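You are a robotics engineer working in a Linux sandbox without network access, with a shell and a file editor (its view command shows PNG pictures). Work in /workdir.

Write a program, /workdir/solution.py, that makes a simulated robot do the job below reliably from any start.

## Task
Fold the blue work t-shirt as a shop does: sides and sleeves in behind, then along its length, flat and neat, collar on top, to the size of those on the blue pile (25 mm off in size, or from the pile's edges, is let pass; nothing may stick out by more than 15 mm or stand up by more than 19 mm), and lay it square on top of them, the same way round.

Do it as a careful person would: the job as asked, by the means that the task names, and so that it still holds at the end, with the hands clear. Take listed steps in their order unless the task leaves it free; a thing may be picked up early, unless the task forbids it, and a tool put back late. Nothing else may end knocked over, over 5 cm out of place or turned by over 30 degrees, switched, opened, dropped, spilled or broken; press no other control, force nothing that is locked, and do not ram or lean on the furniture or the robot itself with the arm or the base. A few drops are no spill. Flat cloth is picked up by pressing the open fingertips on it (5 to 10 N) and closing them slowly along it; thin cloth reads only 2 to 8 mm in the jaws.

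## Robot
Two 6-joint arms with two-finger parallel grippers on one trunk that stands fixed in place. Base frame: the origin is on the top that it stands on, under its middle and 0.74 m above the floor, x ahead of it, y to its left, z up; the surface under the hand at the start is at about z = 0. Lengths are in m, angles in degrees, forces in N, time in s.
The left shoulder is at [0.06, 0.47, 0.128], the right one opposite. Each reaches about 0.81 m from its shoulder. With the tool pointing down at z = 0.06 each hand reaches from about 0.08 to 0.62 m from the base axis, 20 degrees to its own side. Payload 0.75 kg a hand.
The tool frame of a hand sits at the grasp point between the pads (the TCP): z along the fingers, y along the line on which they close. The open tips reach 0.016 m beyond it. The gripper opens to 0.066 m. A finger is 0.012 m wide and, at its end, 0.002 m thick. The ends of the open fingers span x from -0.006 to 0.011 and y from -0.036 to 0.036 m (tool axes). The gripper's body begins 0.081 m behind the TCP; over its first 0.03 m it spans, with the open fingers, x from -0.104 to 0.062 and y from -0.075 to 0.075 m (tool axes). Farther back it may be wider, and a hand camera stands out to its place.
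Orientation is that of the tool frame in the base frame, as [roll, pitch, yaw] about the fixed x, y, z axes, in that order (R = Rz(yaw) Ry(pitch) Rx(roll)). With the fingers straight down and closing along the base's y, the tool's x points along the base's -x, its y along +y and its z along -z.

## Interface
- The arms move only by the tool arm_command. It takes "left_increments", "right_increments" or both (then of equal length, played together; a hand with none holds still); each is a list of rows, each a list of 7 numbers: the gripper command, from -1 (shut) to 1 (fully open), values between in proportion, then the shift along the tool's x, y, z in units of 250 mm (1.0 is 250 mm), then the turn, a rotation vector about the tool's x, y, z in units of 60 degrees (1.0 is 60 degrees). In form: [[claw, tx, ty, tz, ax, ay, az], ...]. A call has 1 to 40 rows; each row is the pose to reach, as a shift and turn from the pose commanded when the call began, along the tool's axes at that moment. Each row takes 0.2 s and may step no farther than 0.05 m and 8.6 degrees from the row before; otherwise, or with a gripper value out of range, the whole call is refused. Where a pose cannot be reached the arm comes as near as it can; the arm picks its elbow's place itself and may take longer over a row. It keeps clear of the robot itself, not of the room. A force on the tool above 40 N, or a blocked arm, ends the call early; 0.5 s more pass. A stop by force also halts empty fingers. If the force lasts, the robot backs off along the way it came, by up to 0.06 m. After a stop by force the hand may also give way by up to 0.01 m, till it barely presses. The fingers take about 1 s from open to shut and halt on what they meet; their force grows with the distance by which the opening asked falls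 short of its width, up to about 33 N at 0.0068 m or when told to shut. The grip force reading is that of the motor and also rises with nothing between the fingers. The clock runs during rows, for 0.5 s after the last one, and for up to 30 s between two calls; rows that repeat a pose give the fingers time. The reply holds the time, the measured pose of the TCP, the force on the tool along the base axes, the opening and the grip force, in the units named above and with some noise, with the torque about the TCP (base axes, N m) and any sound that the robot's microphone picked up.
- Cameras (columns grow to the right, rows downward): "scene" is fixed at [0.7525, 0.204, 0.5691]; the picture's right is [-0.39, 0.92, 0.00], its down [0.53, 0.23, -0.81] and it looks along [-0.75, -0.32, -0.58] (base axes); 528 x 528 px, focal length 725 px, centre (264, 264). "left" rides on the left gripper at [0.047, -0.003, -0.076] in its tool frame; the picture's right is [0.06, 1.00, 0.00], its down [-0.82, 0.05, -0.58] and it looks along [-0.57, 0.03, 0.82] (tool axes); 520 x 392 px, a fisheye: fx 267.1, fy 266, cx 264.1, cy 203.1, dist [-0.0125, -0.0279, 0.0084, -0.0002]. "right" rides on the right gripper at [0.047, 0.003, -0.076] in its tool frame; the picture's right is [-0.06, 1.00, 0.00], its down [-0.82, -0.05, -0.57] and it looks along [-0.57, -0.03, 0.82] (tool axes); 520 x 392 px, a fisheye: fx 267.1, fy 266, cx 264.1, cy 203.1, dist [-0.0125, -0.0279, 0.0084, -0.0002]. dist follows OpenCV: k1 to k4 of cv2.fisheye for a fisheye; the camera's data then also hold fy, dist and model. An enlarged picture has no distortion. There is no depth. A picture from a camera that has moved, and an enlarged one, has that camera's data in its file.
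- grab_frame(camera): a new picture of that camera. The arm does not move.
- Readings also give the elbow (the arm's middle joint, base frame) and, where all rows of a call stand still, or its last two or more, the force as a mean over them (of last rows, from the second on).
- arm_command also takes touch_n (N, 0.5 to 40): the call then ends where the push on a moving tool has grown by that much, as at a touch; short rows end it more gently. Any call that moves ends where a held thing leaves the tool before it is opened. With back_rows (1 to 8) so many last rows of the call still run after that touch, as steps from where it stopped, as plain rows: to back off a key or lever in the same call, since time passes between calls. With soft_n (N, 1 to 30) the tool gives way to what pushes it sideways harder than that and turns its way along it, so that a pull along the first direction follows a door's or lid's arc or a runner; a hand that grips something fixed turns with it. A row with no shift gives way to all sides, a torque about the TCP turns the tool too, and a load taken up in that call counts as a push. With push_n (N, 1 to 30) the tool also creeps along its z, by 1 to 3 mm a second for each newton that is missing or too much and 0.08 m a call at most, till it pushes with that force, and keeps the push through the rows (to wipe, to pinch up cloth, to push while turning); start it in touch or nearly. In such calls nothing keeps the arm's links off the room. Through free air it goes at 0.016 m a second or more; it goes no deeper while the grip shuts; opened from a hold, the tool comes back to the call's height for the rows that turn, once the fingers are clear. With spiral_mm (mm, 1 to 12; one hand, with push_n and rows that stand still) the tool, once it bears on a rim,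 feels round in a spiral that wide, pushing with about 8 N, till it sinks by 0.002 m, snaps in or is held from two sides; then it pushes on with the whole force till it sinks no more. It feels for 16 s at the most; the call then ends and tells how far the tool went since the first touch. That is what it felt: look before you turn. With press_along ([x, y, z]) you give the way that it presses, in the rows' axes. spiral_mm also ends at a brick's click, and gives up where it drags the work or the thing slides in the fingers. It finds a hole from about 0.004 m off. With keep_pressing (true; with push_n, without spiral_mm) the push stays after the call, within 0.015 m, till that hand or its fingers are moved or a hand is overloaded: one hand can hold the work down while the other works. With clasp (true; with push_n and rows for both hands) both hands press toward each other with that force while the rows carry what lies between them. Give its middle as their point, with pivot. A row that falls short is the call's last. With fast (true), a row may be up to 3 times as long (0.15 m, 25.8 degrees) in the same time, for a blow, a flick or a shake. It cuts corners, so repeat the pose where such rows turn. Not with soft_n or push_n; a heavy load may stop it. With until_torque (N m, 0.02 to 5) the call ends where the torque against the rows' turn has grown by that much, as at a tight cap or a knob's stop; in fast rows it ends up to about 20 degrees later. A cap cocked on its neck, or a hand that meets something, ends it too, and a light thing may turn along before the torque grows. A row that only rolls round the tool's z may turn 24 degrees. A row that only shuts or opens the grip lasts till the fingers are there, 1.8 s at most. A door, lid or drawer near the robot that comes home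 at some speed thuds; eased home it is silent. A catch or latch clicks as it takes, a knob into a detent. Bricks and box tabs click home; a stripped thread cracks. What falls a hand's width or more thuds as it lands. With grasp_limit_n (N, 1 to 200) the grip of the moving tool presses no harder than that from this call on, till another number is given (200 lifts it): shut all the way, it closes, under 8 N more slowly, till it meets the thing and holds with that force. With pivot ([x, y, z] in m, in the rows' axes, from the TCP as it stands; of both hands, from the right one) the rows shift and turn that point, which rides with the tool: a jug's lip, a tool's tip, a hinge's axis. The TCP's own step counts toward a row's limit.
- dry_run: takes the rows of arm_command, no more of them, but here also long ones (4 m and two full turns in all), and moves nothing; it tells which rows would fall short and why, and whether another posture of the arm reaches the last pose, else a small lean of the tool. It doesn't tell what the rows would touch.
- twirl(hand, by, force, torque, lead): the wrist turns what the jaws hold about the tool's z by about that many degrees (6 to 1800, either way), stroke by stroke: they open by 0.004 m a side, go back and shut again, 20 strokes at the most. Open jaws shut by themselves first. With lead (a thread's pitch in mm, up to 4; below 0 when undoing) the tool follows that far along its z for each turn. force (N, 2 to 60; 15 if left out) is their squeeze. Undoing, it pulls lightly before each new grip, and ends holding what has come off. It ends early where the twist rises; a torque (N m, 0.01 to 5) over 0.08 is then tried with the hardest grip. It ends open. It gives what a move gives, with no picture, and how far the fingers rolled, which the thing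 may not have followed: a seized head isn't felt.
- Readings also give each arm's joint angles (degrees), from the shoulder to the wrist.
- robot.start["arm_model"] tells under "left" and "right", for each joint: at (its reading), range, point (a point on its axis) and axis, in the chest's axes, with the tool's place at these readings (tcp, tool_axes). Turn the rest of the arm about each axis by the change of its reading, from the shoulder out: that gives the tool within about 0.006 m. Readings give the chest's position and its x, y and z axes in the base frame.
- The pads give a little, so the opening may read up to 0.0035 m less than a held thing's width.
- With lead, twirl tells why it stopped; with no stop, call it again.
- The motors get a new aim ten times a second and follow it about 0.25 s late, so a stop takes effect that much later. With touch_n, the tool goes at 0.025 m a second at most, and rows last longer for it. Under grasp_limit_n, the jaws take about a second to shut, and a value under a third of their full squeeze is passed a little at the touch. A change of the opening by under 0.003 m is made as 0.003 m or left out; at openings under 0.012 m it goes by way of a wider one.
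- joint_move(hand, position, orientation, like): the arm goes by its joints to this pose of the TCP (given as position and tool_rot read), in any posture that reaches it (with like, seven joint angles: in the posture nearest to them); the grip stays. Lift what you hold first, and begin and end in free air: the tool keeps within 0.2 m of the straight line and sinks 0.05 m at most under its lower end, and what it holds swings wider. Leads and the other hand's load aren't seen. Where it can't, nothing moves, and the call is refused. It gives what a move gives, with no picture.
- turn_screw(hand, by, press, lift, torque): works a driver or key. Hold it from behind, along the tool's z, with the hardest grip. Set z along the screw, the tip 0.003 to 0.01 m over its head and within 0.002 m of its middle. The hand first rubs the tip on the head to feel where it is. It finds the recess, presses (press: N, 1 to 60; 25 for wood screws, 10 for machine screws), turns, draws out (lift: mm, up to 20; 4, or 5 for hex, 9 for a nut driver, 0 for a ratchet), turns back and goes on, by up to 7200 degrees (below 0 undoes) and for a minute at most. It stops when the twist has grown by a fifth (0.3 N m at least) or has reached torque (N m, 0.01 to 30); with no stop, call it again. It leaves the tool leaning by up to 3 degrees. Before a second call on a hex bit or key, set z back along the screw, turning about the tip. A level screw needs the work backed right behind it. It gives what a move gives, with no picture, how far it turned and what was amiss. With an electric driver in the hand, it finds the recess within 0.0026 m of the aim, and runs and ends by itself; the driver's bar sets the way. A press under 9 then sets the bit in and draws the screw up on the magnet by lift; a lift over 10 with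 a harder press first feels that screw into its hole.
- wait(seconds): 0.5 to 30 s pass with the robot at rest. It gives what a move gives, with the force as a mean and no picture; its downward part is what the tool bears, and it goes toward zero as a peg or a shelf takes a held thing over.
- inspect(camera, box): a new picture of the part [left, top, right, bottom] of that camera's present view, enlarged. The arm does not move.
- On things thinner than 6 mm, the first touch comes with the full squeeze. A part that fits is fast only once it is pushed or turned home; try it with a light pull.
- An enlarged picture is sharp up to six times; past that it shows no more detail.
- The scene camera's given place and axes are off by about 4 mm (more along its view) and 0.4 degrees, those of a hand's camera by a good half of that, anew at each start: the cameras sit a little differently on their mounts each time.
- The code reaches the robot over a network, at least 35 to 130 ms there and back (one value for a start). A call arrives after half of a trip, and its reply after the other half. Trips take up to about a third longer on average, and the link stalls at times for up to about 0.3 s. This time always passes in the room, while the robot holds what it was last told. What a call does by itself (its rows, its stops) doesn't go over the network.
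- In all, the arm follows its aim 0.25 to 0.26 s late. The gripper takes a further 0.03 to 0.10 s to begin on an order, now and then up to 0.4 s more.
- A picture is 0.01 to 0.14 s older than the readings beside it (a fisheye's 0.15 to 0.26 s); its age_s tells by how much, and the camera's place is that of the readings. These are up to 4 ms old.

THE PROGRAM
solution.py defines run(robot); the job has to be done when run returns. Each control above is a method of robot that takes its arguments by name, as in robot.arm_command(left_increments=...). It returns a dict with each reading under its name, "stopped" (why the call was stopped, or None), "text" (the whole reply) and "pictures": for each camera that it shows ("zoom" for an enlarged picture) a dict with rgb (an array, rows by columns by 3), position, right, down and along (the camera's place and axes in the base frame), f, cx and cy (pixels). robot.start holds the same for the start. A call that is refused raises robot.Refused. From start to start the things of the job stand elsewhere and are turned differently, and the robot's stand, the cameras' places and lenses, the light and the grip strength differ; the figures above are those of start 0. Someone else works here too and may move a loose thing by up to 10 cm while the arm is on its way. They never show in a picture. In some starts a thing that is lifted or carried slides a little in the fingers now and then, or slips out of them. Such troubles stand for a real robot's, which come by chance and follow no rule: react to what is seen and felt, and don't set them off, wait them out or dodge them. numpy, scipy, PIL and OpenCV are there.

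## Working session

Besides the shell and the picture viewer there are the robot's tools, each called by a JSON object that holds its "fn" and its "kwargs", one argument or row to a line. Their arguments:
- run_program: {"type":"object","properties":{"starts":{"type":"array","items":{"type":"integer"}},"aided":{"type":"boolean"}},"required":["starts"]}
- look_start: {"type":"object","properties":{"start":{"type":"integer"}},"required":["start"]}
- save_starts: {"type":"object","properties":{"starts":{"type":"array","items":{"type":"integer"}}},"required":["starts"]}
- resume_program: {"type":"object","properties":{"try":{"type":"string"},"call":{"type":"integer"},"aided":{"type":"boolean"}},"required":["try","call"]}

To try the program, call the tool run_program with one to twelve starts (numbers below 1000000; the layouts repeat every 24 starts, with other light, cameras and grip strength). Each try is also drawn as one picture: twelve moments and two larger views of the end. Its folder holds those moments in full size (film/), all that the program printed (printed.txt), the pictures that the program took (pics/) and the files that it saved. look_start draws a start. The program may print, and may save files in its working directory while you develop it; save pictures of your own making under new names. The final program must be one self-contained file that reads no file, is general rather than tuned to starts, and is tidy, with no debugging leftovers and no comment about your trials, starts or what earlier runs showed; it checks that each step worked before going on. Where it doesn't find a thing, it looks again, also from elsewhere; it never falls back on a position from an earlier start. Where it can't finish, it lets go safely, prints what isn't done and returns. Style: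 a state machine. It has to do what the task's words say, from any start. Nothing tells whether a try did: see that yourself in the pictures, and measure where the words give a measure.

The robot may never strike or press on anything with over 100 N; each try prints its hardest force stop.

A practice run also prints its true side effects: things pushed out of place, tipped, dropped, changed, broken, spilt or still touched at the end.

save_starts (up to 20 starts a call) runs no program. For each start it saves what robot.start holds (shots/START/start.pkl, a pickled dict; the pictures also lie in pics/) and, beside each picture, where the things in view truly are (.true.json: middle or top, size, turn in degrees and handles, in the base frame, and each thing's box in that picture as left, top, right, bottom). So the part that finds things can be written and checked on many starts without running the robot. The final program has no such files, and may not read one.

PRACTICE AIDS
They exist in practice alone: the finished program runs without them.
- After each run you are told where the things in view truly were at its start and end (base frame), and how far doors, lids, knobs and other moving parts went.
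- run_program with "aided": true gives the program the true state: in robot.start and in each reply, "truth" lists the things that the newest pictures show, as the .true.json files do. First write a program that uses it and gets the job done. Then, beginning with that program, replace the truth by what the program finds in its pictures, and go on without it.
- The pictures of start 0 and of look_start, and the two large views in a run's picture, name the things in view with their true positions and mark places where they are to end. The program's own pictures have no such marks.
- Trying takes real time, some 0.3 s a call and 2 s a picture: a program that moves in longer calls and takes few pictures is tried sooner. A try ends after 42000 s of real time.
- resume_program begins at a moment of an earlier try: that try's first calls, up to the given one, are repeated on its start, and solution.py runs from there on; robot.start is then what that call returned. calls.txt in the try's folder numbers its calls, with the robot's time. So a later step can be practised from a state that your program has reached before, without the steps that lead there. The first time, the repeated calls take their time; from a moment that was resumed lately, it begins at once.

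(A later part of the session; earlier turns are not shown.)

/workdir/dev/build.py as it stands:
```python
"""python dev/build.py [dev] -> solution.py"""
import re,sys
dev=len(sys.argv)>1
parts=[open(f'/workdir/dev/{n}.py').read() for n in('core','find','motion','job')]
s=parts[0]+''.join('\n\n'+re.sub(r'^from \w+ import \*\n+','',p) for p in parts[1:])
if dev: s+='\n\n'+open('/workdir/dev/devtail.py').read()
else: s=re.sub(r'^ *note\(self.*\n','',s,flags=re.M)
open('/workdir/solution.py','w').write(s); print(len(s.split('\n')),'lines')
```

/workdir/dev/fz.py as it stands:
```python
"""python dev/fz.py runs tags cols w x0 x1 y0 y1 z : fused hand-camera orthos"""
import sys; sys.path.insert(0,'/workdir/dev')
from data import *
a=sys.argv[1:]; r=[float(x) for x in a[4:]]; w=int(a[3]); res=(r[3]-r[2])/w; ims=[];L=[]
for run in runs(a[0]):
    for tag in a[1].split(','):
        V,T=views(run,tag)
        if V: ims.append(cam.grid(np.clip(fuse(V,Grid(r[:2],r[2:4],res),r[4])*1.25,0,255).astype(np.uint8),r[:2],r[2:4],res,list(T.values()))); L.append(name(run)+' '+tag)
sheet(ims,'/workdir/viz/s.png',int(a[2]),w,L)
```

```bash
cd /workdir && cat dev/find.py dev/devtail.py && python dev/build.py dev
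```

```text
from core import *


# ----------------------------------------------------------------- finding

class Failed(Exception):
    """A step did not work."""


class Outline:
    """A closed outline, counter-clockwise and with evenly spaced points."""

    SPACING = 0.002

    def __init__(self, grid, mask):
        self.grid, self.mask = grid, mask
        contour = max(cv2.findContours(mask.astype(np.uint8), cv2.RETR_EXTERNAL, cv2.CHAIN_APPROX_NONE)[0], key=len)
        points = gaussian_filter1d(grid.to_world(contour[:, 0]), 1.5, axis=0, mode="wrap")
        if cv2.contourArea(points.astype(np.float32), True) < 0:
            points = points[::-1]
        run = np.r_[0, np.cumsum(np.linalg.norm(np.diff(points, axis=0), axis=1))]
        self.points = np.column_stack([np.interp(np.arange(0, run[-1], self.SPACING), run, part) for part in points.T])
        self.cells = grid.xy[mask]

    def turning(self, reach):
        """By how many degrees the outline turns at each point; corners are above zero, notches below."""
        steps = int(reach / self.SPACING)
        before = self.points - np.roll(self.points, steps, 0)
        return wrap(heading(np.roll(before, -steps, 0).T) - heading(before.T))

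    def corners(self, least, reach=0.024):
        turning = self.turning(reach)
        peaks = turning == maximum_filter1d(turning, int(reach / self.SPACING) * 2 + 1, mode="wrap")
        return np.flatnonzero(peaks & (turning > least))

    def cloth_round(self, point, radius):
        return self.cells[np.linalg.norm(self.cells - point, axis=1) < radius]

    def inward(self, point, radius=0.04):
        return unit(self.cloth_round(point, radius).mean(0) - point)

    def bay(self):
        """The index of the deepest point of the largest hollow, and those of the ends of its mouth."""
        pixels = np.rint(self.points * 1e4).astype(np.int32)
        hull = np.sort(cv2.convexHull(pixels, returnPoints=False).ravel())
        best = 0, 0, 0, 0
        for first, last in zip(hull, np.r_[hull[1:], hull[0] + len(pixels)]):
            span = np.arange(first, last + 1) % len(pixels)
            inward = direction(heading(self.points[span[-1]] - self.points[first]) + 90)
            depth = (self.points[span] - self.points[first]) @ inward
            best = max(best, (depth.max(), span[depth.argmax()], first, span[-1]))
        return best[1:]


def patches(mask, least_cells):
    """The connected parts of a mask without their holes, the largest first."""
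    contours = cv2.findContours(mask.astype(np.uint8), cv2.RETR_EXTERNAL, cv2.CHAIN_APPROX_NONE)[0]
    return [cv2.drawContours(np.zeros(mask.shape, np.uint8), [contour], -1, 1, -1) > 0
            for contour in sorted(contours, key=cv2.contourArea, reverse=True)
            if cv2.contourArea(contour) >= least_cells]


class Box:
    """A rectangle on the table; its heading runs along its length, from the collar to the fold."""

    def __init__(self, centre, heading, length, width):
        self.centre, self.heading, self.length, self.width = np.array(centre, float), heading, length, width

    def axes(self):
        return rot_z(self.heading)[:2, :2]

    def point(self, along, left):
        return self.centre + self.axes() @ [along, left]

    def own(self, xy):
        return (xy - self.centre) @ self.axes()

    def gap(self, xy):
        """How far points lie outside; below zero they are inside."""
        return (np.abs(self.own(xy)) - [self.length / 2, self.width / 2]).max(-1)

    def corners(self):
        return np.array([self.point(i * self.length / 2, j * self.width / 2) for i in (-1, 1) for j in (-1, 1)])

    def moved(self, centre, heading):
        return Box(centre, heading, self.length, self.width)


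def reach_of_cloth(chart, mask, starts, way, span):
    """How far the cloth goes from each start in one direction; nan where its edge is not seen."""
    steps = np.arange(0, span, 0.001)
    rays = starts[:, None] + steps[:, None] * way
    first = chart.grid.sample(mask, rays).argmin(1)
    beyond = starts + (steps[first] + 0.004)[:, None] * way
    return np.where((first > 0) & chart.grid.sample(chart.seen, beyond), steps[first] - 0.0005, np.nan)


def edge_offsets(chart, mask, box, side, slack=0.035):
    """Along one side of a box, given as its outward normal: the places, and the cloth's edge from the centre."""
    normal, tangent = np.array(side), np.array([-side[1], side[0]])
    half = np.array([box.length, box.width]) / 2
    places = np.linspace(-0.75, 0.92 if side[1] else 0.75, 41 + 20 * abs(side[1])) * abs(half @ tangent)
    places = np.sort(places * (tangent[0] or 1))
    depth = abs(half @ normal) - slack
    starts = box.centre + (places[:, None] * tangent + depth * normal) @ box.axes().T
    offsets = depth + reach_of_cloth(chart, mask, starts, box.axes() @ normal, 2 * slack)
    return places[~np.isnan(offsets)], offsets[~np.isnan(offsets)]


FOLD, COLLAR, LEFT_SIDE, RIGHT_SIDE = (1, 0), (-1, 0), (0, 1), (0, -1)


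def fit_box(chart, mask, box, resize):
    """Settles a box on the edges of a folded shirt that are in view; None if they are too few."""
    for slack in (0.04, 0.025, 0.02):
        edges = {side: edge_offsets(chart, mask, box, side, slack) for side in (FOLD, LEFT_SIDE, RIGHT_SIDE)}
        edges = {side: edge for side, edge in edges.items() if len(edge[0]) >= (14 if resize or side == FOLD else 4)}
        if FOLD not in edges or len(edges) < (3 if resize else 2):
            return None
        slopes = [np.median((offsets[len(places) // 2:][:len(places) // 2] - offsets[:len(places) // 2])
                            / (places[len(places) // 2:][:len(places) // 2] - places[:len(places) // 2]))
                  for places, offsets in edges.values()]
        slope = np.average(slopes, weights=[np.ptp(places) ** 2 for places, _ in edges.values()])
        far = {side: np.median(offsets - slope * places) for side, (places, offsets) in edges.items()}
        length, width = box.length, box.width
        if resize:
            collar = edge_offsets(chart, mask, box, COLLAR, 0.05)[1]
            if len(collar) < 14:
                return None
            length, width = far[FOLD] + np.percentile(collar, 92), far[LEFT_SIDE] + far[RIGHT_SIDE]
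        left = np.mean([side[1] * (far[side] - width / 2) for side in far if side != FOLD])
        box = Box(box.point(far[FOLD] - length / 2, left), box.heading - np.degrees(slope), length, width)
    return box


def filled(mask):
    return np.any([np.zeros_like(mask)] + patches(mask, 500), axis=0)


def discover_pile(chart):
    """The pile is the broadest patch of cloth; of its two ends the collar's is the uneven one."""
    mask = filled(chart.cloth())
    depth = cv2.distanceTransform(mask.astype(np.uint8), cv2.DIST_L2, 5)
    if depth.max() * chart.grid.cell < 0.1:
        return None
    spine = patches(depth > 0.8 * depth.max(), 1)[0]
    corners = cv2.boxPoints(cv2.minAreaRect(chart.grid.xy[spine].astype(np.float32)))
    across, along = sorted((corners[1] - corners[0], corners[2] - corners[1]), key=norm)
    rim = 1.6 * depth.max() * chart.grid.cell
    box = Box(corners.mean(0), heading(along), norm(along) + rim, norm(across) + rim)
    ends = [edge_offsets(chart, mask, box, side, 0.05) for side in (FOLD, COLLAR)]
    if min(len(places) for places, _ in ends) < 14:
        return None
    uneven = [np.std(offsets - np.polyval(np.polyfit(places, offsets, 1), places)) for places, offsets in ends]
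    return fit_box(chart, mask, box.moved(box.centre, wrap(box.heading + 180 * (uneven[0] > uneven[1]))), True)


def track_box(chart, box, cover=None, shift=0.12, turn=24):
    """Finds a known folded shirt again near where it is expected, by the half with the fold."""
    mask = filled(chart.cloth())
    worth = np.where(mask, 1.0, np.where(chart.seen, -1.0, 0.0))
    if cover is not None:
        worth[cover.gap(chart.grid.xy) < 0.008] = 0
    ring = [(1, j) for j in np.linspace(-0.85, 0.85, 13)] + [(i, j) for i in np.linspace(0.2, 0.9, 5) for j in (-1, 1)]
    half = np.array([box.length, box.width]) / 2
    steps = np.arange(-shift, shift + 0.001, 0.008)
    shifts = np.stack(np.meshgrid(steps, steps), -1).reshape(-1, 1, 2)
    best = -np.inf, None
    for change in np.arange(-turn, turn + 1, 3):
        trial = box.moved(box.centre, box.heading + change)
        inner, outer = (chart.grid.sample(worth, box.centre + shifts + (ring * (half + rim)) @ trial.axes().T).mean(1)
                        for rim in (-0.014, 0.014))
        score = 2 * inner - outer - 0.5 * np.linalg.norm(shifts[:, 0], axis=1) - 0.001 * abs(change)
        if score.max() > best[0]:
            best = score.max(), trial.moved(box.centre + shifts[score.argmax(), 0], trial.heading)
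    return fit_box(chart, mask, best[1], False) if best[0] > 1.5 else None


def right_end_of_table(chart):
    """Going right from the middle, the y at which the light table top ends."""
    x, y = chart.grid.xy[:, 0, 0], chart.grid.xy[0, :, 1]
    ended = (chart.dark | ~chart.seen)[(x > 0.25) & (x < 0.55)].mean(0) > 0.6
    return y[ended & (y < -0.3)].max(initial=y[0])


def largest_cloth(chart, beside=None):
    """The outline of the largest patch of cloth, leaving out what lies within a box."""
    mask = chart.cloth() if beside is None else chart.cloth() & (beside.gap(chart.grid.xy) > 0.014)
    found = patches(grow(shrink(mask, 3), 3), 5000)
    return Outline(chart.grid, found[0]) if found else None


def ends_of_heap(heap):
    """The shoulder and the hem corner of one side of a shirt that was dropped in a curved heap.

    The shoulder is the tip of the narrow end. From there round the inside of the curve, the hem
    corner is the first corner of the broad end.
    """
    deepest, *mouth = heap.bay()
    narrow = min(mouth, key=lambda end: len(heap.cloth_round(heap.points[end], 0.16)))
    way = 1 if narrow == mouth[0] else -1
    count, corners = len(heap.points), heap.corners(50)
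    if not len(corners):
        return None
    shoulder = min(corners, key=lambda corner: norm(heap.points[corner] - heap.points[narrow]))
    hem = min(corners, key=lambda corner: way * (corner - deepest) % count)
    return (heap.points[shoulder], heap.points[hem]) if shoulder != hem else None


def nearest_corner(outline, point, within):
    corners = outline.points[outline.corners(45)]
    distances = np.linalg.norm(corners - point, axis=1)
    return corners[distances.argmin()] if (distances < within).any() else None


class FlatShirt:
    """A shirt that lies face up across the table, hem to the left, with its far half spread."""

    def __init__(self, outline):
        self.outline, points = outline, outline.points
        self.corner = int((points @ direction(45)).argmax())
        hem = self.walk(self.corner, 0.02, 0.2)
        self.down = direction(heading(hem[-1] - hem[0]) - 90)
        self.hem_bow = np.ptp(hem @ self.down)
        side = np.roll(np.arange(len(points)), -self.corner - 1)[::-1]
        from_hem = (points[self.corner] - points) @ self.down
        far_half = np.abs((points - points[self.corner]) @ direction(heading(self.down) + 90)) < 0.3
        peaks = side[((from_hem == maximum_filter1d(from_hem, 31, mode="wrap")) & (outline.turning(0.02) > 20)
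                      & (from_hem > from_hem[far_half].max() - 0.025))[side]]
        self.neck = int(peaks[0]) if len(peaks) else None

    def walk(self, start, first, last):
        """The outline's points between two distances from one of them, counter-clockwise."""
        steps = np.arange(round(first / Outline.SPACING), round(last / Outline.SPACING) + 1)
        return self.outline.points[(start + steps) % len(self.outline.points)]

    def is_spread(self):
        return (self.neck is not None and self.hem_bow < 0.025 and abs(heading(self.down) - 90) < 30
                and 0.88 < norm(np.subtract(*self.outline.points[[self.neck, self.corner]])) / NECK_TO_CORNER < 1.06)

    def fold_line(self, width):
        """Where the far side's fold meets the shoulder and the hem."""
        shoulder = self.walk(self.neck, 0, 1.1 * (width / 2 - NECK_WIDTH / 2))[-1]
        return shoulder, self.walk(self.corner, 0, HEM_WIDTH / 2 - width / 2)[-1]


def find_strip(chart, pile):
    """A shirt that lies across the pile with its sides folded in, as a box that starts at the collar."""
    outline = largest_cloth(chart)
    if outline is None:
        return None
    top, bottom = outline.points[:, 1].min(), outline.points[:, 1].max()
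    levels = np.arange(top + 0.07, bottom - 0.04, 0.005)
    levels = levels[np.abs(levels - pile.centre[1]) > np.ptp(pile.corners()[:, 1]) / 2 + 0.025]
    middle = np.column_stack([np.full(len(levels), np.median(outline.cells[:, 0])), levels])
    far, near = (reach_of_cloth(chart, outline.mask, middle, [way, 0], 0.25) for way in (1, -1))
    seen = ~np.isnan(far + near)
    upper = seen & (levels < pile.centre[1])
    if upper.sum() < 20:
        return None
    line = np.polyfit(levels[seen], (middle[:, 0] + (far - near) / 2)[seen], 1)
    down, origin = unit([line[0], 1]), np.array([np.polyval(line, top), top])
    along = (outline.points - origin) @ down
    return Box(origin + down * (along.min() + pile.length / 2), heading(down), pile.length,
               float(np.median((far + near)[upper]) * down[1]))
import sys; sys.path.insert(0,'/workdir/dev')
from rec import *
def zoom(r,p,size):
    c=r.start['pictures']['scene']; d=np.subtract(p,c['position']); k=c['f']/(d@c['along']); u,v=c['cx']+k*(d@c['right']),c['cy']+k*(d@c['down']); s=min(k*size,263)
    u,v=np.clip([u,v],s,527-s)
    try: r.inspect(camera='scene',box=[int(u-s),int(v-s),int(u+s),int(v+s)])
    except Exception as e: log('zoom',e)
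_flat=Job.find_flat
def find_flat(job,points):
    r=job.hands.robot
    if 'shirt' not in r.truth: return _flat(job,points)
    o=largest_cloth(Chart(job.scout.scan(points,.29),ON_TABLE)); job.flat=f=FlatShirt(o); r.scene(); N=r.truth['shirt']['neck']; P=o.points
    k=np.flatnonzero((P[:,0]>N[0]+.02)&(P[:,0]<N[0]+.095)); best=int(k[P[k,1].argmin()])
    log('   neck found',f.neck is not None and P[f.neck],'truth',P[best],f.is_spread())
    if not f.is_spread(): _flat(job,points)
Job.find_flat=find_flat
def note(job,tag,*a):
    hands=getattr(job,'hands',job); r=hands.robot; real='fake' not in os.getcwd()
    if tag=='hover':
        if real:
            old=r.tag; r.tag='hover'
            for h in HANDS:
                if hands.tip(h)[2]<.1: hands.look(h)
            r.tag=old
        return
    r.tag=tag.replace('_','')
    if tag in('ridge','regrip','hang3','down') and real:
        for h in HANDS: hands.look(h)
        zoom(r,(.36,-.05,.05) if tag!='hang3' else (.15,-.03,.22),.17 if tag in('ridge','regrip') else .26)
    if tag in('laid','patted') and real: zoom(r,(.37,-.03,.06),.25)
    if tag in('ridge','regrip'): return
    log('##',tag,*[{k:np.round(v,3).tolist() for k,v in x.items()} if isinstance(x,dict) else np.round(x,3) for x in a])
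    if tag in('up','rested','hang2','turn','hang3','laid','patted','end','fold_sides','fold_and_lay','spread','pick_up','push') and real:
        r.scene()
        if tag in('push','laid','end','spread','fold_and_lay','patted'): log('   slabs',*[(r.truth[k]['centre'],r.truth[k]['yaw']) for k in('top','low') if k in r.truth])
    if tag=='patted' and real:
        r.tag='sweep'; c=job.pile.centre
        for h,spots in((RIGHT,((-.1,-.09),(.03,-.1),(.15,-.09),(.13,0))),(LEFT,((-.1,.09),(.03,.1),(.15,.09),(0,0)))):
            hands.make_way(h,[c])
            for d in spots:
                hands.move({h:job.arm[h].reaching(at(c+d,.23),0,spare=8)},rest=1,openings={h:OPEN}); hands.look(h)
        r.tag='patted'
    pickle.dump(({k:v for k,v in vars(job).items() if k in('shoulder','corner','heap','flat') and type(v).__name__=='ndarray'},{k:vars(v) for k,v in vars(job).items() if type(v).__name__=='Box'},job.hands.aim,job.hands.claw,{h:(a.offsets,a.mount) for h,a in job.arm.items()},job.scout.y_range),open(f's{r.n:03d}_{tag}.pk','wb'))
def run(robot):
    robot=Rec(robot); job=Job(robot); robot.hands=job.hands; exec(open('/workdir/dev/variants.py').read(),dict(globals(),job=job,n=START())); job.run()
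1321 lines
```

{"fn": "run_program", "kwargs": {
  "starts": [624,625,626,627,628,629,631,633,634,635,636,637],
  "aided": true
}}

```text
start 624: the program ran to its end; ended at 277 s after 194 calls; force stops 0; side effects: none; picture: runs/033_start624/film.png
truly, at the start (base frame, m): blue work t-shirt middle [0.36, -0.041, 0.021], its own corners (two of the hem, then the upper outer ends) [[0.582, 0.14, 0.012], [0.514, -0.009, 0.002], [0.292, -0.217, 0.008], [0.379, 0.031, 0.035]], the middle of its top edge [0.323, -0.238, 0.002], 23% lying open; folded blue work t-shirt middle [0.388, 0.42, 0.029], turned 89.0 degrees; folded blue work t-shirt middle [0.372, 0.419, 0.009], turned 86.0 degrees
truly, at the end (base frame, m): blue work t-shirt middle [0.392, 0.418, 0.049], its own corners (two of the hem, then the upper outer ends) [[0.277, 0.264, 0.043], [0.232, 0.509, 0.04], [0.242, 0.429, 0.045], [0.316, 0.375, 0.046]], the middle of its top edge [0.222, 0.389, 0.037], 31% lying open

start 625: the program ran to its end; ended at 283 s after 209 calls; force stops 0; side effects: none; picture: runs/033_start625/film.png
truly, at the start (base frame, m): blue work t-shirt middle [0.394, -0.159, 0.021], its own corners (two of the hem, then the upper outer ends) [[0.595, 0.046, 0.012], [0.543, -0.11, 0.002], [0.345, -0.341, 0.008], [0.405, -0.085, 0.035]], the middle of its top edge [0.379, -0.359, 0.002], 23% lying open; folded blue work t-shirt middle [0.37, 0.449, 0.029], turned 89.0 degrees; folded blue work t-shirt middle [0.353, 0.447, 0.009], turned 86.0 degrees
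truly, at the end (base frame, m): blue work t-shirt middle [0.387, 0.462, 0.052], its own corners (two of the hem, then the upper outer ends) [[0.262, 0.404, 0.044], [0.272, 0.57, 0.045], [0.303, 0.471, 0.05], [0.235, 0.469, 0.046]], the middle of its top edge [0.208, 0.493, 0.041], 30% lying open

start 626: the program ran to its end; ended at 235 s after 176 calls; force stops 0; side effects: none; picture: runs/033_start626/film.png
truly, at the start (base frame, m): blue work t-shirt middle [0.35, -0.206, 0.021], its own corners (two of the hem, then the upper outer ends) [[0.51, 0.032, 0.012], [0.488, -0.131, 0.002], [0.335, -0.394, 0.008], [0.347, -0.131, 0.035]], the middle of its top edge [0.371, -0.405, 0.002], 23% lying open; folded blue work t-shirt middle [0.347, 0.246, 0.029], turned 102.0 degrees; folded blue work t-shirt middle [0.334, 0.234, 0.009], turned 100.0 degrees
truly, at the end (base frame, m): blue work t-shirt middle [0.363, 0.26, 0.052], its own corners (two of the hem, then the upper outer ends) [[0.213, 0.205, 0.041], [0.215, 0.321, 0.05], [0.276, 0.259, 0.054], [0.264, 0.244, 0.056]], the middle of its top edge [0.194, 0.276, 0.041], 28% lying open

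start 627: the program ran to its end; ended at 242 s after 175 calls; force stops 0; side effects: none; picture: runs/033_start627/film.png
truly, at the start (base frame, m): blue work t-shirt middle [0.333, -0.264, 0.021], its own corners (two of the hem, then the upper outer ends) [[0.562, -0.092, 0.012], [0.488, -0.238, 0.002], [0.258, -0.437, 0.008], [0.354, -0.193, 0.035]], the middle of its top edge [0.288, -0.46, 0.002], 23% lying open; folded blue work t-shirt middle [0.358, 0.295, 0.029], turned 103.0 degrees; folded blue work t-shirt middle [0.346, 0.283, 0.009], turned 100.0 degrees
truly, at the end (base frame, m): blue work t-shirt middle [0.368, 0.3, 0.049], its own corners (two of the hem, then the upper outer ends) [[0.239, 0.213, 0.044], [0.246, 0.403, 0.044], [0.249, 0.313, 0.047], [0.275, 0.296, 0.045]], the middle of its top edge [0.192, 0.288, 0.016], 31% lying open

start 628: the program ran to its end; ended at 269 s after 186 calls; force stops 0; side effects: none; picture: runs/033_start628/film.png
truly, at the start (base frame, m): blue work t-shirt middle [0.377, 0.007, 0.021], its own corners (two of the hem, then the upper outer ends) [[0.539, 0.243, 0.012], [0.516, 0.081, 0.002], [0.361, -0.181, 0.008], [0.374, 0.081, 0.035]], the middle of its top edge [0.396, -0.193, 0.002], 23% lying open
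truly, at the end (base frame, m): blue work t-shirt middle [0.396, 0.575, 0.051], its own corners (two of the hem, then the upper outer ends) [[0.267, 0.516, 0.041], [0.297, 0.607, 0.053], [0.266, 0.552, 0.044], [0.297, 0.537, 0.059]], the middle of its top edge [0.207, 0.563, 0.041], 30% lying open

start 629: the program ran to its end; ended at 289 s after 204 calls; force stops 0; side effects: none; picture: runs/033_start629/film.png
truly, at the start (base frame, m): blue work t-shirt middle [0.324, -0.014, 0.021], its own corners (two of the hem, then the upper outer ends) [[0.427, 0.254, 0.012], [0.442, 0.091, 0.002], [0.353, -0.2, 0.008], [0.305, 0.058, 0.035]], the middle of its top edge [0.39, -0.203, 0.002], 23% lying open; folded blue work t-shirt middle [0.376, 0.601, 0.029], turned 97.0 degrees
truly, at the end (base frame, m): blue work t-shirt middle [0.387, 0.608, 0.051], its own corners (two of the hem, then the upper outer ends) [[0.275, 0.514, 0.042], [0.265, 0.657, 0.046], [0.256, 0.591, 0.041], [0.295, 0.607, 0.059]], the middle of its top edge [0.201, 0.587, 0.027], 31% lying open

start 631: the program ran to its end; ended at 279 s after 192 calls; force stops 0; side effects: none; picture: runs/033_start631/film.png
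truly, at the start (base frame, m): blue work t-shirt middle [0.324, -0.201, 0.021], its own corners (two of the hem, then the upper outer ends) [[0.496, 0.028, 0.012], [0.466, -0.133, 0.002], [0.3, -0.389, 0.008], [0.325, -0.127, 0.035]], the middle of its top edge [0.335, -0.402, 0.002], 23% lying open; folded blue work t-shirt middle [0.292, 0.234, 0.029], turned 81.0 degrees; folded blue work t-shirt middle [0.276, 0.234, 0.009], turned 79.0 degrees
truly, at the end (base frame, m): blue work t-shirt middle [0.309, 0.225, 0.053], its own corners (two of the hem, then the upper outer ends) [[0.182, 0.141, 0.043], [0.188, 0.292, 0.049], [0.212, 0.24, 0.049], [0.187, 0.248, 0.054]], the middle of its top edge [0.124, 0.245, 0.041], 29% lying open

start 633: the program ran to its end; ended at 257 s after 195 calls; force stops 0; side effects: none; picture: runs/033_start633/film.png
truly, at the start (base frame, m): blue work t-shirt middle [0.347, 0.067, 0.021], its own corners (two of the hem, then the upper outer ends) [[0.515, 0.299, 0.012], [0.488, 0.137, 0.002], [0.326, -0.121, 0.008], [0.347, 0.141, 0.035]], the middle of its top edge [0.361, -0.133, 0.002], 23% lying open
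truly, at the end (base frame, m): blue work t-shirt middle [0.362, 0.57, 0.048], its own corners (two of the hem, then the upper outer ends) [[0.252, 0.416, 0.043], [0.225, 0.641, 0.045], [0.201, 0.637, 0.043], [0.258, 0.556, 0.045]], the middle of its top edge [0.187, 0.614, 0.041], 31% lying open

start 634: the program ran to its end; ended at 275 s after 187 calls; force stops 0; side effects: none; picture: runs/033_start634/film.png
truly, at the start (base frame, m): blue work t-shirt middle [0.288, 0.009, 0.021], its own corners (two of the hem, then the upper outer ends) [[0.459, 0.239, 0.012], [0.43, 0.078, 0.002], [0.264, -0.178, 0.008], [0.289, 0.084, 0.035]], the middle of its top edge [0.3, -0.191, 0.002], 23% lying open; folded blue work t-shirt middle [0.379, 0.45, 0.029], turned 91.0 degrees; folded blue work t-shirt middle [0.362, 0.444, 0.009], turned 89.0 degrees
truly, at the end (base frame, m): blue work t-shirt middle [0.371, 0.465, 0.052], its own corners (two of the hem, then the upper outer ends) [[0.254, 0.373, 0.041], [0.259, 0.521, 0.044], [0.265, 0.472, 0.051], [0.254, 0.457, 0.059]], the middle of its top edge [0.181, 0.469, 0.025], 30% lying open

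start 635: the program ran to its end; ended at 313 s after 228 calls; force stops 0; side effects: none; picture: runs/033_start635/film.png
truly, at the start (base frame, m): blue work t-shirt middle [0.317, -0.177, 0.021], its own corners (two of the hem, then the upper outer ends) [[0.507, 0.038, 0.012], [0.463, -0.121, 0.002], [0.277, -0.361, 0.008], [0.323, -0.103, 0.035]], the middle of its top edge [0.311, -0.378, 0.002], 23% lying open; folded blue work t-shirt middle [0.368, 0.313, 0.029], turned 71.0 degrees; folded blue work t-shirt middle [0.354, 0.304, 0.009], turned 69.0 degrees
truly, at the end (base frame, m): blue work t-shirt middle [0.399, 0.304, 0.049], its own corners (two of the hem, then the upper outer ends) [[0.272, 0.191, 0.044], [0.259, 0.415, 0.044], [0.224, 0.335, 0.043], [0.308, 0.331, 0.058]], the middle of its top edge [0.233, 0.304, 0.047], 29% lying open

start 636: the program ran to its end; ended at 276 s after 185 calls; force stops 0; side effects: none; picture: runs/033_start636/film.png
truly, at the start (base frame, m): blue work t-shirt middle [0.326, 0.031, 0.021], its own corners (two of the hem, then the upper outer ends) [[0.489, 0.267, 0.012], [0.465, 0.104, 0.002], [0.309, -0.157, 0.008], [0.324, 0.105, 0.035]], the middle of its top edge [0.344, -0.169, 0.002], 23% lying open
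truly, at the end (base frame, m): blue work t-shirt middle [0.388, 0.536, 0.05], its own corners (two of the hem, then the upper outer ends) [[0.256, 0.426, 0.044], [0.274, 0.657, 0.044], [0.307, 0.564, 0.046], [0.248, 0.526, 0.04]], the middle of its top edge [0.202, 0.549, 0.036], 32% lying open

start 637: the program ran to its end; ended at 286 s after 207 calls; force stops 0; side effects: none; picture: runs/033_start637/film.png
truly, at the start (base frame, m): blue work t-shirt middle [0.313, -0.267, 0.021], its own corners (two of the hem, then the upper outer ends) [[0.459, -0.021, 0.012], [0.446, -0.184, 0.002], [0.309, -0.456, 0.008], [0.305, -0.193, 0.035]], the middle of its top edge [0.345, -0.465, 0.002], 23% lying open; folded blue work t-shirt middle [0.363, 0.326, 0.029], turned 80.0 degrees; folded blue work t-shirt middle [0.348, 0.324, 0.009], turned 77.0 degrees
truly, at the end (base frame, m): blue work t-shirt middle [0.381, 0.321, 0.05], its own corners (two of the hem, then the upper outer ends) [[0.241, 0.204, 0.044], [0.245, 0.387, 0.046], [0.272, 0.322, 0.046], [0.301, 0.364, 0.053]], the middle of its top edge [0.204, 0.293, 0.041], 29% lying open
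```

```bash
cd /workdir && python dev/res.py 033; python dev/prof.py 033; python dev/fz.py 033 sweep 4 440 .1 .6 -.26 .21 .05
```

```text
== 624 8 0.035 0.007 
   pinch L4.1R4.4 L3.9R4.3 L7.3R6.7 L6.7R6.4 L7.0R6.7 | strip 0.27 | laid top 0.075
   strip own (415,233) (257,193) (361,-295) (292,-296) (343,-426) quad (484,-403) (481,225) (222,231) (189,-397)
   sides -159|179 -150|169 -133|156 -129|134 len -196|164 N(-186,11) own (-152,-120)(-158,127)(-161,47)(-97,-16) quad (147,-126)(150,132)(-156,204)(-152,-156) top 0.072
== 625 14 0.035 0.007 
   pinch L6.1R3.8 L5.9R3.8 L6.4R4.6 L6.4R4.6 L6.6R6.7 L6.6R6.2 L6.6R6.6 | strip 0.248 | laid top 0.08
   strip own (391,222) (214,220) (344,-262) (297,-306) (341,-409) quad (474,-404) (482,219) (209,231) (264,-433)
   sides -151|160 -146|147 -135|146 -125|136 len -186|199 N(-161,38) own (-108,-51)(-98,114)(-67,15)(-134,14) quad (183,135)(-172,117)(-153,-156)(175,-117) top 0.077
== 626 20 0.035 0.007 
   pinch L6.2R7.7 L5.1R6.7 L6.9R6.7 L6.7R6.6 L7.0R6.7 | strip 0.258 | laid top 0.078
   strip own (405,232) (261,217) (358,-290) (297,-291) (341,-421) quad (471,-410) (483,226) (225,231) (221,-413)
   sides -139|156 -135|156 -129|148 -125|138 len -167|189 N(-155,22) own (-136,-49)(-135,67)(-74,6)(-85,-8) quad (174,-131)(174,138)(-147,144)(-146,-134) top 0.078
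== 627 8 0.05 0.007 
   pinch L3.2R4.5 L3.2R4.3 L6.0R6.7 L5.3R6.7 L5.5R7.3 | strip 0.256 | laid top 0.077
   strip own (393,227) (266,207) (365,-300) (296,-309) (339,-425) quad (459,-411) (462,229) (193,207) (186,-397)
   sides -168|156 -156|147 -141|141 -128|135 len -204|165 N(-197,-13) own (-149,-86)(-149,104)(-143,14)(-116,-1) quad (154,-117)(132,135)(-192,162)(-160,-164) top 0.074
== 628 14 0.05 0.007 
   pinch L6.6R6.2 L6.6R4.3 L8.2R7.0 L7.8R7.0 L9.0R7.0 | strip 0.26 | laid top 0.075
   strip own (413,227) (294,212) (372,-296) (306,-293) (342,-431) quad (480,-406) (479,224) (218,220) (197,-408)
   sides -152|152 -144|149 -131|147 -122|141 len -195|182 N(-183,-6) own (-122,-52)(-93,38)(-123,-16)(-93,-31) quad (179,-113)(175,130)(-173,156)(-141,-158) top 0.074
== 629 20 0.05 0.007 
   pinch L4.6R6.5 L4.2R5.7 L6.1R6.8 L6.1R6.8 L6.5R7.2 | strip 0.279 | laid top 0.074
   strip own (399,222) (289,202) (332,-303) (294,-312) (325,-430) quad (464,-411) (472,219) (203,215) (205,-435)
   sides -156|151 -149|150 -140|143 -134|139 len -193|184 N(-191,-7) own (-125,-86)(-123,55)(-138,-8)(-98,5) quad (167,-141)(153,134)(-188,143)(-160,-157) top 0.074
== 631 11 0.043 0.004 
   pinch L6.5R3.7 L4.0R3.5 L7.0R4.5 L6.7R4.5 L7.0R6.3 L6.7R5.0 L7.0R5.7 | strip 0.248 | laid top 0.079
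   strip own (382,227) (229,208) (333,-290) (277,-312) (323,-419) quad (454,-409) (484,217) (195,193) (245,-439)
   sides -151|149 -151|140 -134|135 -124|131 len -179|199 N(-169,29) own (-118,-78)(-104,73)(-82,18)(-107,28) quad (178,120)(-133,151)(-145,-154)(183,-125) top 0.077
== 633 17 0.043 0.004 
   pinch L4.1R4.4 L4.0R4.3 L4.1R5.0 L4.1R5.0 L5.2R7.0 L5.0R6.6 L5.3R6.7 | strip 0.27 | laid top 0.076
   strip own (418,226) (287,197) (361,-299) (299,-299) (342,-424) quad (480,-402) (485,217) (230,220) (243,-433)
   sides -146|218 -155|184 -134|160 -125|145 len -189|184 N(-172,77) own (-114,-122)(-132,103)(-156,101)(-103,17) quad (165,128)(-111,219)(-149,-122)(177,-102) top 0.074
== 634 11 0.043 0.01 
   pinch L5.2R4.4 L4.8R4.4 L6.7R6.3 L6.7R5.9 L6.7R6.3 | strip 0.252 | laid top 0.078
   strip own (408,231) (252,198) (340,-295) (299,-304) (332,-425) quad (457,-409) (471,222) (207,216) (237,-435)
   sides -141|148 -138|145 -129|140 -123|136 len -208|184 N(-193,13) own (-120,-83)(-115,64)(-109,15)(-120,1) quad (174,-103)(158,138)(-198,117)(-170,-122) top 0.076
== 635 17 0.043 0.01 
   pinch L3.4R3.0 L3.0R3.0 L4.8R6.2 L4.8R6.2 L6.4R7.0 L6.2R6.9 L6.4R7.7 | strip 0.242 | laid top 0.075
   strip own (421,235) (295,214) (372,-293) (299,-289) (343,-416) quad (480,-396) (482,231) (216,224) (210,-398)
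   sides -146|165 -148|151 -141|143 -132|125 len -180|202 N(-120,10) own (-80,-103)(-93,120)(-128,40)(-44,36) quad (220,-113)(215,99)(-100,186)(-94,-151) top 0.072
== 636 24 0.03 0.005 
   pinch L5.1R4.2 L4.8R4.0 L6.6R6.6 L6.6R5.5 L6.8R5.5 | strip 0.266 | laid top 0.078
   strip own (382,223) (238,224) (371,-271) (301,-307) (343,-417) quad (483,-405) (482,220) (212,237) (195,-401)
   sides -163|166 -149|162 -135|152 -128|137 len -197|188 N(-187,22) own (-138,-101)(-114,127)(-83,35)(-143,-1) quad (156,-116)(182,124)(-148,173)(-178,-160) top 0.073
== 637 5 0.06 0.007 
   pinch L4.6R4.6 L4.6R4.6 L7.6R7.2 L6.8R6.8 L7.2R7.6 | strip 0.258 | laid top 0.074
   strip own (397,229) (253,198) (369,-308) (267,-299) (340,-430) quad (470,-415) (475,224) (220,212) (208,-423)
   sides -141|153 -133|146 -124|140 -121|136 len -185|185 N(-169,-4) own (-141,-96)(-119,86)(-98,17)(-66,57) quad (167,-125)(166,131)(-162,143)(-148,-146) top 0.072
624 8 0.035 0.007                        strip 139|154 135|146 135|130 133|134 135|136 w 294 282 266 268 272 final 342 340 324 298 268 d  27| 21  35| 23 hem +45 top 72
625 14 0.035 0.007                       strip 133|122 131|120 125|112 129|122 135|140 w 256 252 238 252 276 final 314 302 286 282 266 d  59| -1  57| -7 hem -5 top 77
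626 20 0.035 0.007                       strip 141|114 137|118 131|124 133|126 145|126 w 256 256 256 260 272 final 300 298 290 278 268 d  23| 21  25| 17 hem -14 top 78
627 8 0.05 0.007                         strip 137|144 137|134 131|122 123|130 139|140 w 282 272 254 254 280 final 304 326 312 290 268 d  -1| 24  20| 34 hem +32 top 74
628 14 0.05 0.007                        strip 138|139 134|135 128|123 124|129 134|133 w 278 270 252 254 268 final 298 306 298 282 270 d   1| 20  14| 22 hem -13 top 74
629 20 0.05 0.007                        strip 155|116 159|122 153|124 147|126 151|116 w 272 282 278 274 268 final 284 310 304 290 276 d -27| 39  -7| 35 hem +16 top 74
631 11 0.043 0.004                       strip 141|104 141|102 137|106 147|114 157|118 w 246 244 244 262 276 final 306 294 292 272 258 d  39| 21  41|  9 hem +0 top 77
633 17 0.043 0.004                       strip 136|123 136|131 130|135 126|139 132|123 w 260 268 266 266 256 final 329 371 341 303 271 d  77| -8  99|  4 hem +47 top 74
634 11 0.043 0.01                        strip 144|103 140|109 134|115 128|121 148|123 w 248 250 250 250 272 final 274 290 290 274 264 d   2| 24  14| 26 hem -4 top 76
635 17 0.043 0.01                        strip 121|142 119|130 113|120 113|126 125|130 w 264 250 234 240 256 final 310 300 292 270 218 d  41|  6  40| 10 hem +48 top 72
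636 24 0.03 0.005                        strip 139|144 133|144 125|142 119|138 137|138 w 284 278 268 258 276 final 332 330 316 294 268 d  48|  1  52|  0 hem +42 top 73
637 5 0.06 0.007                         strip 128|127 126|129 126|129 124|129 128|139 w 256 256 256 254 268 final 298 292 282 264 260 d  12| 30  10| 26 hem +19 top 72
```

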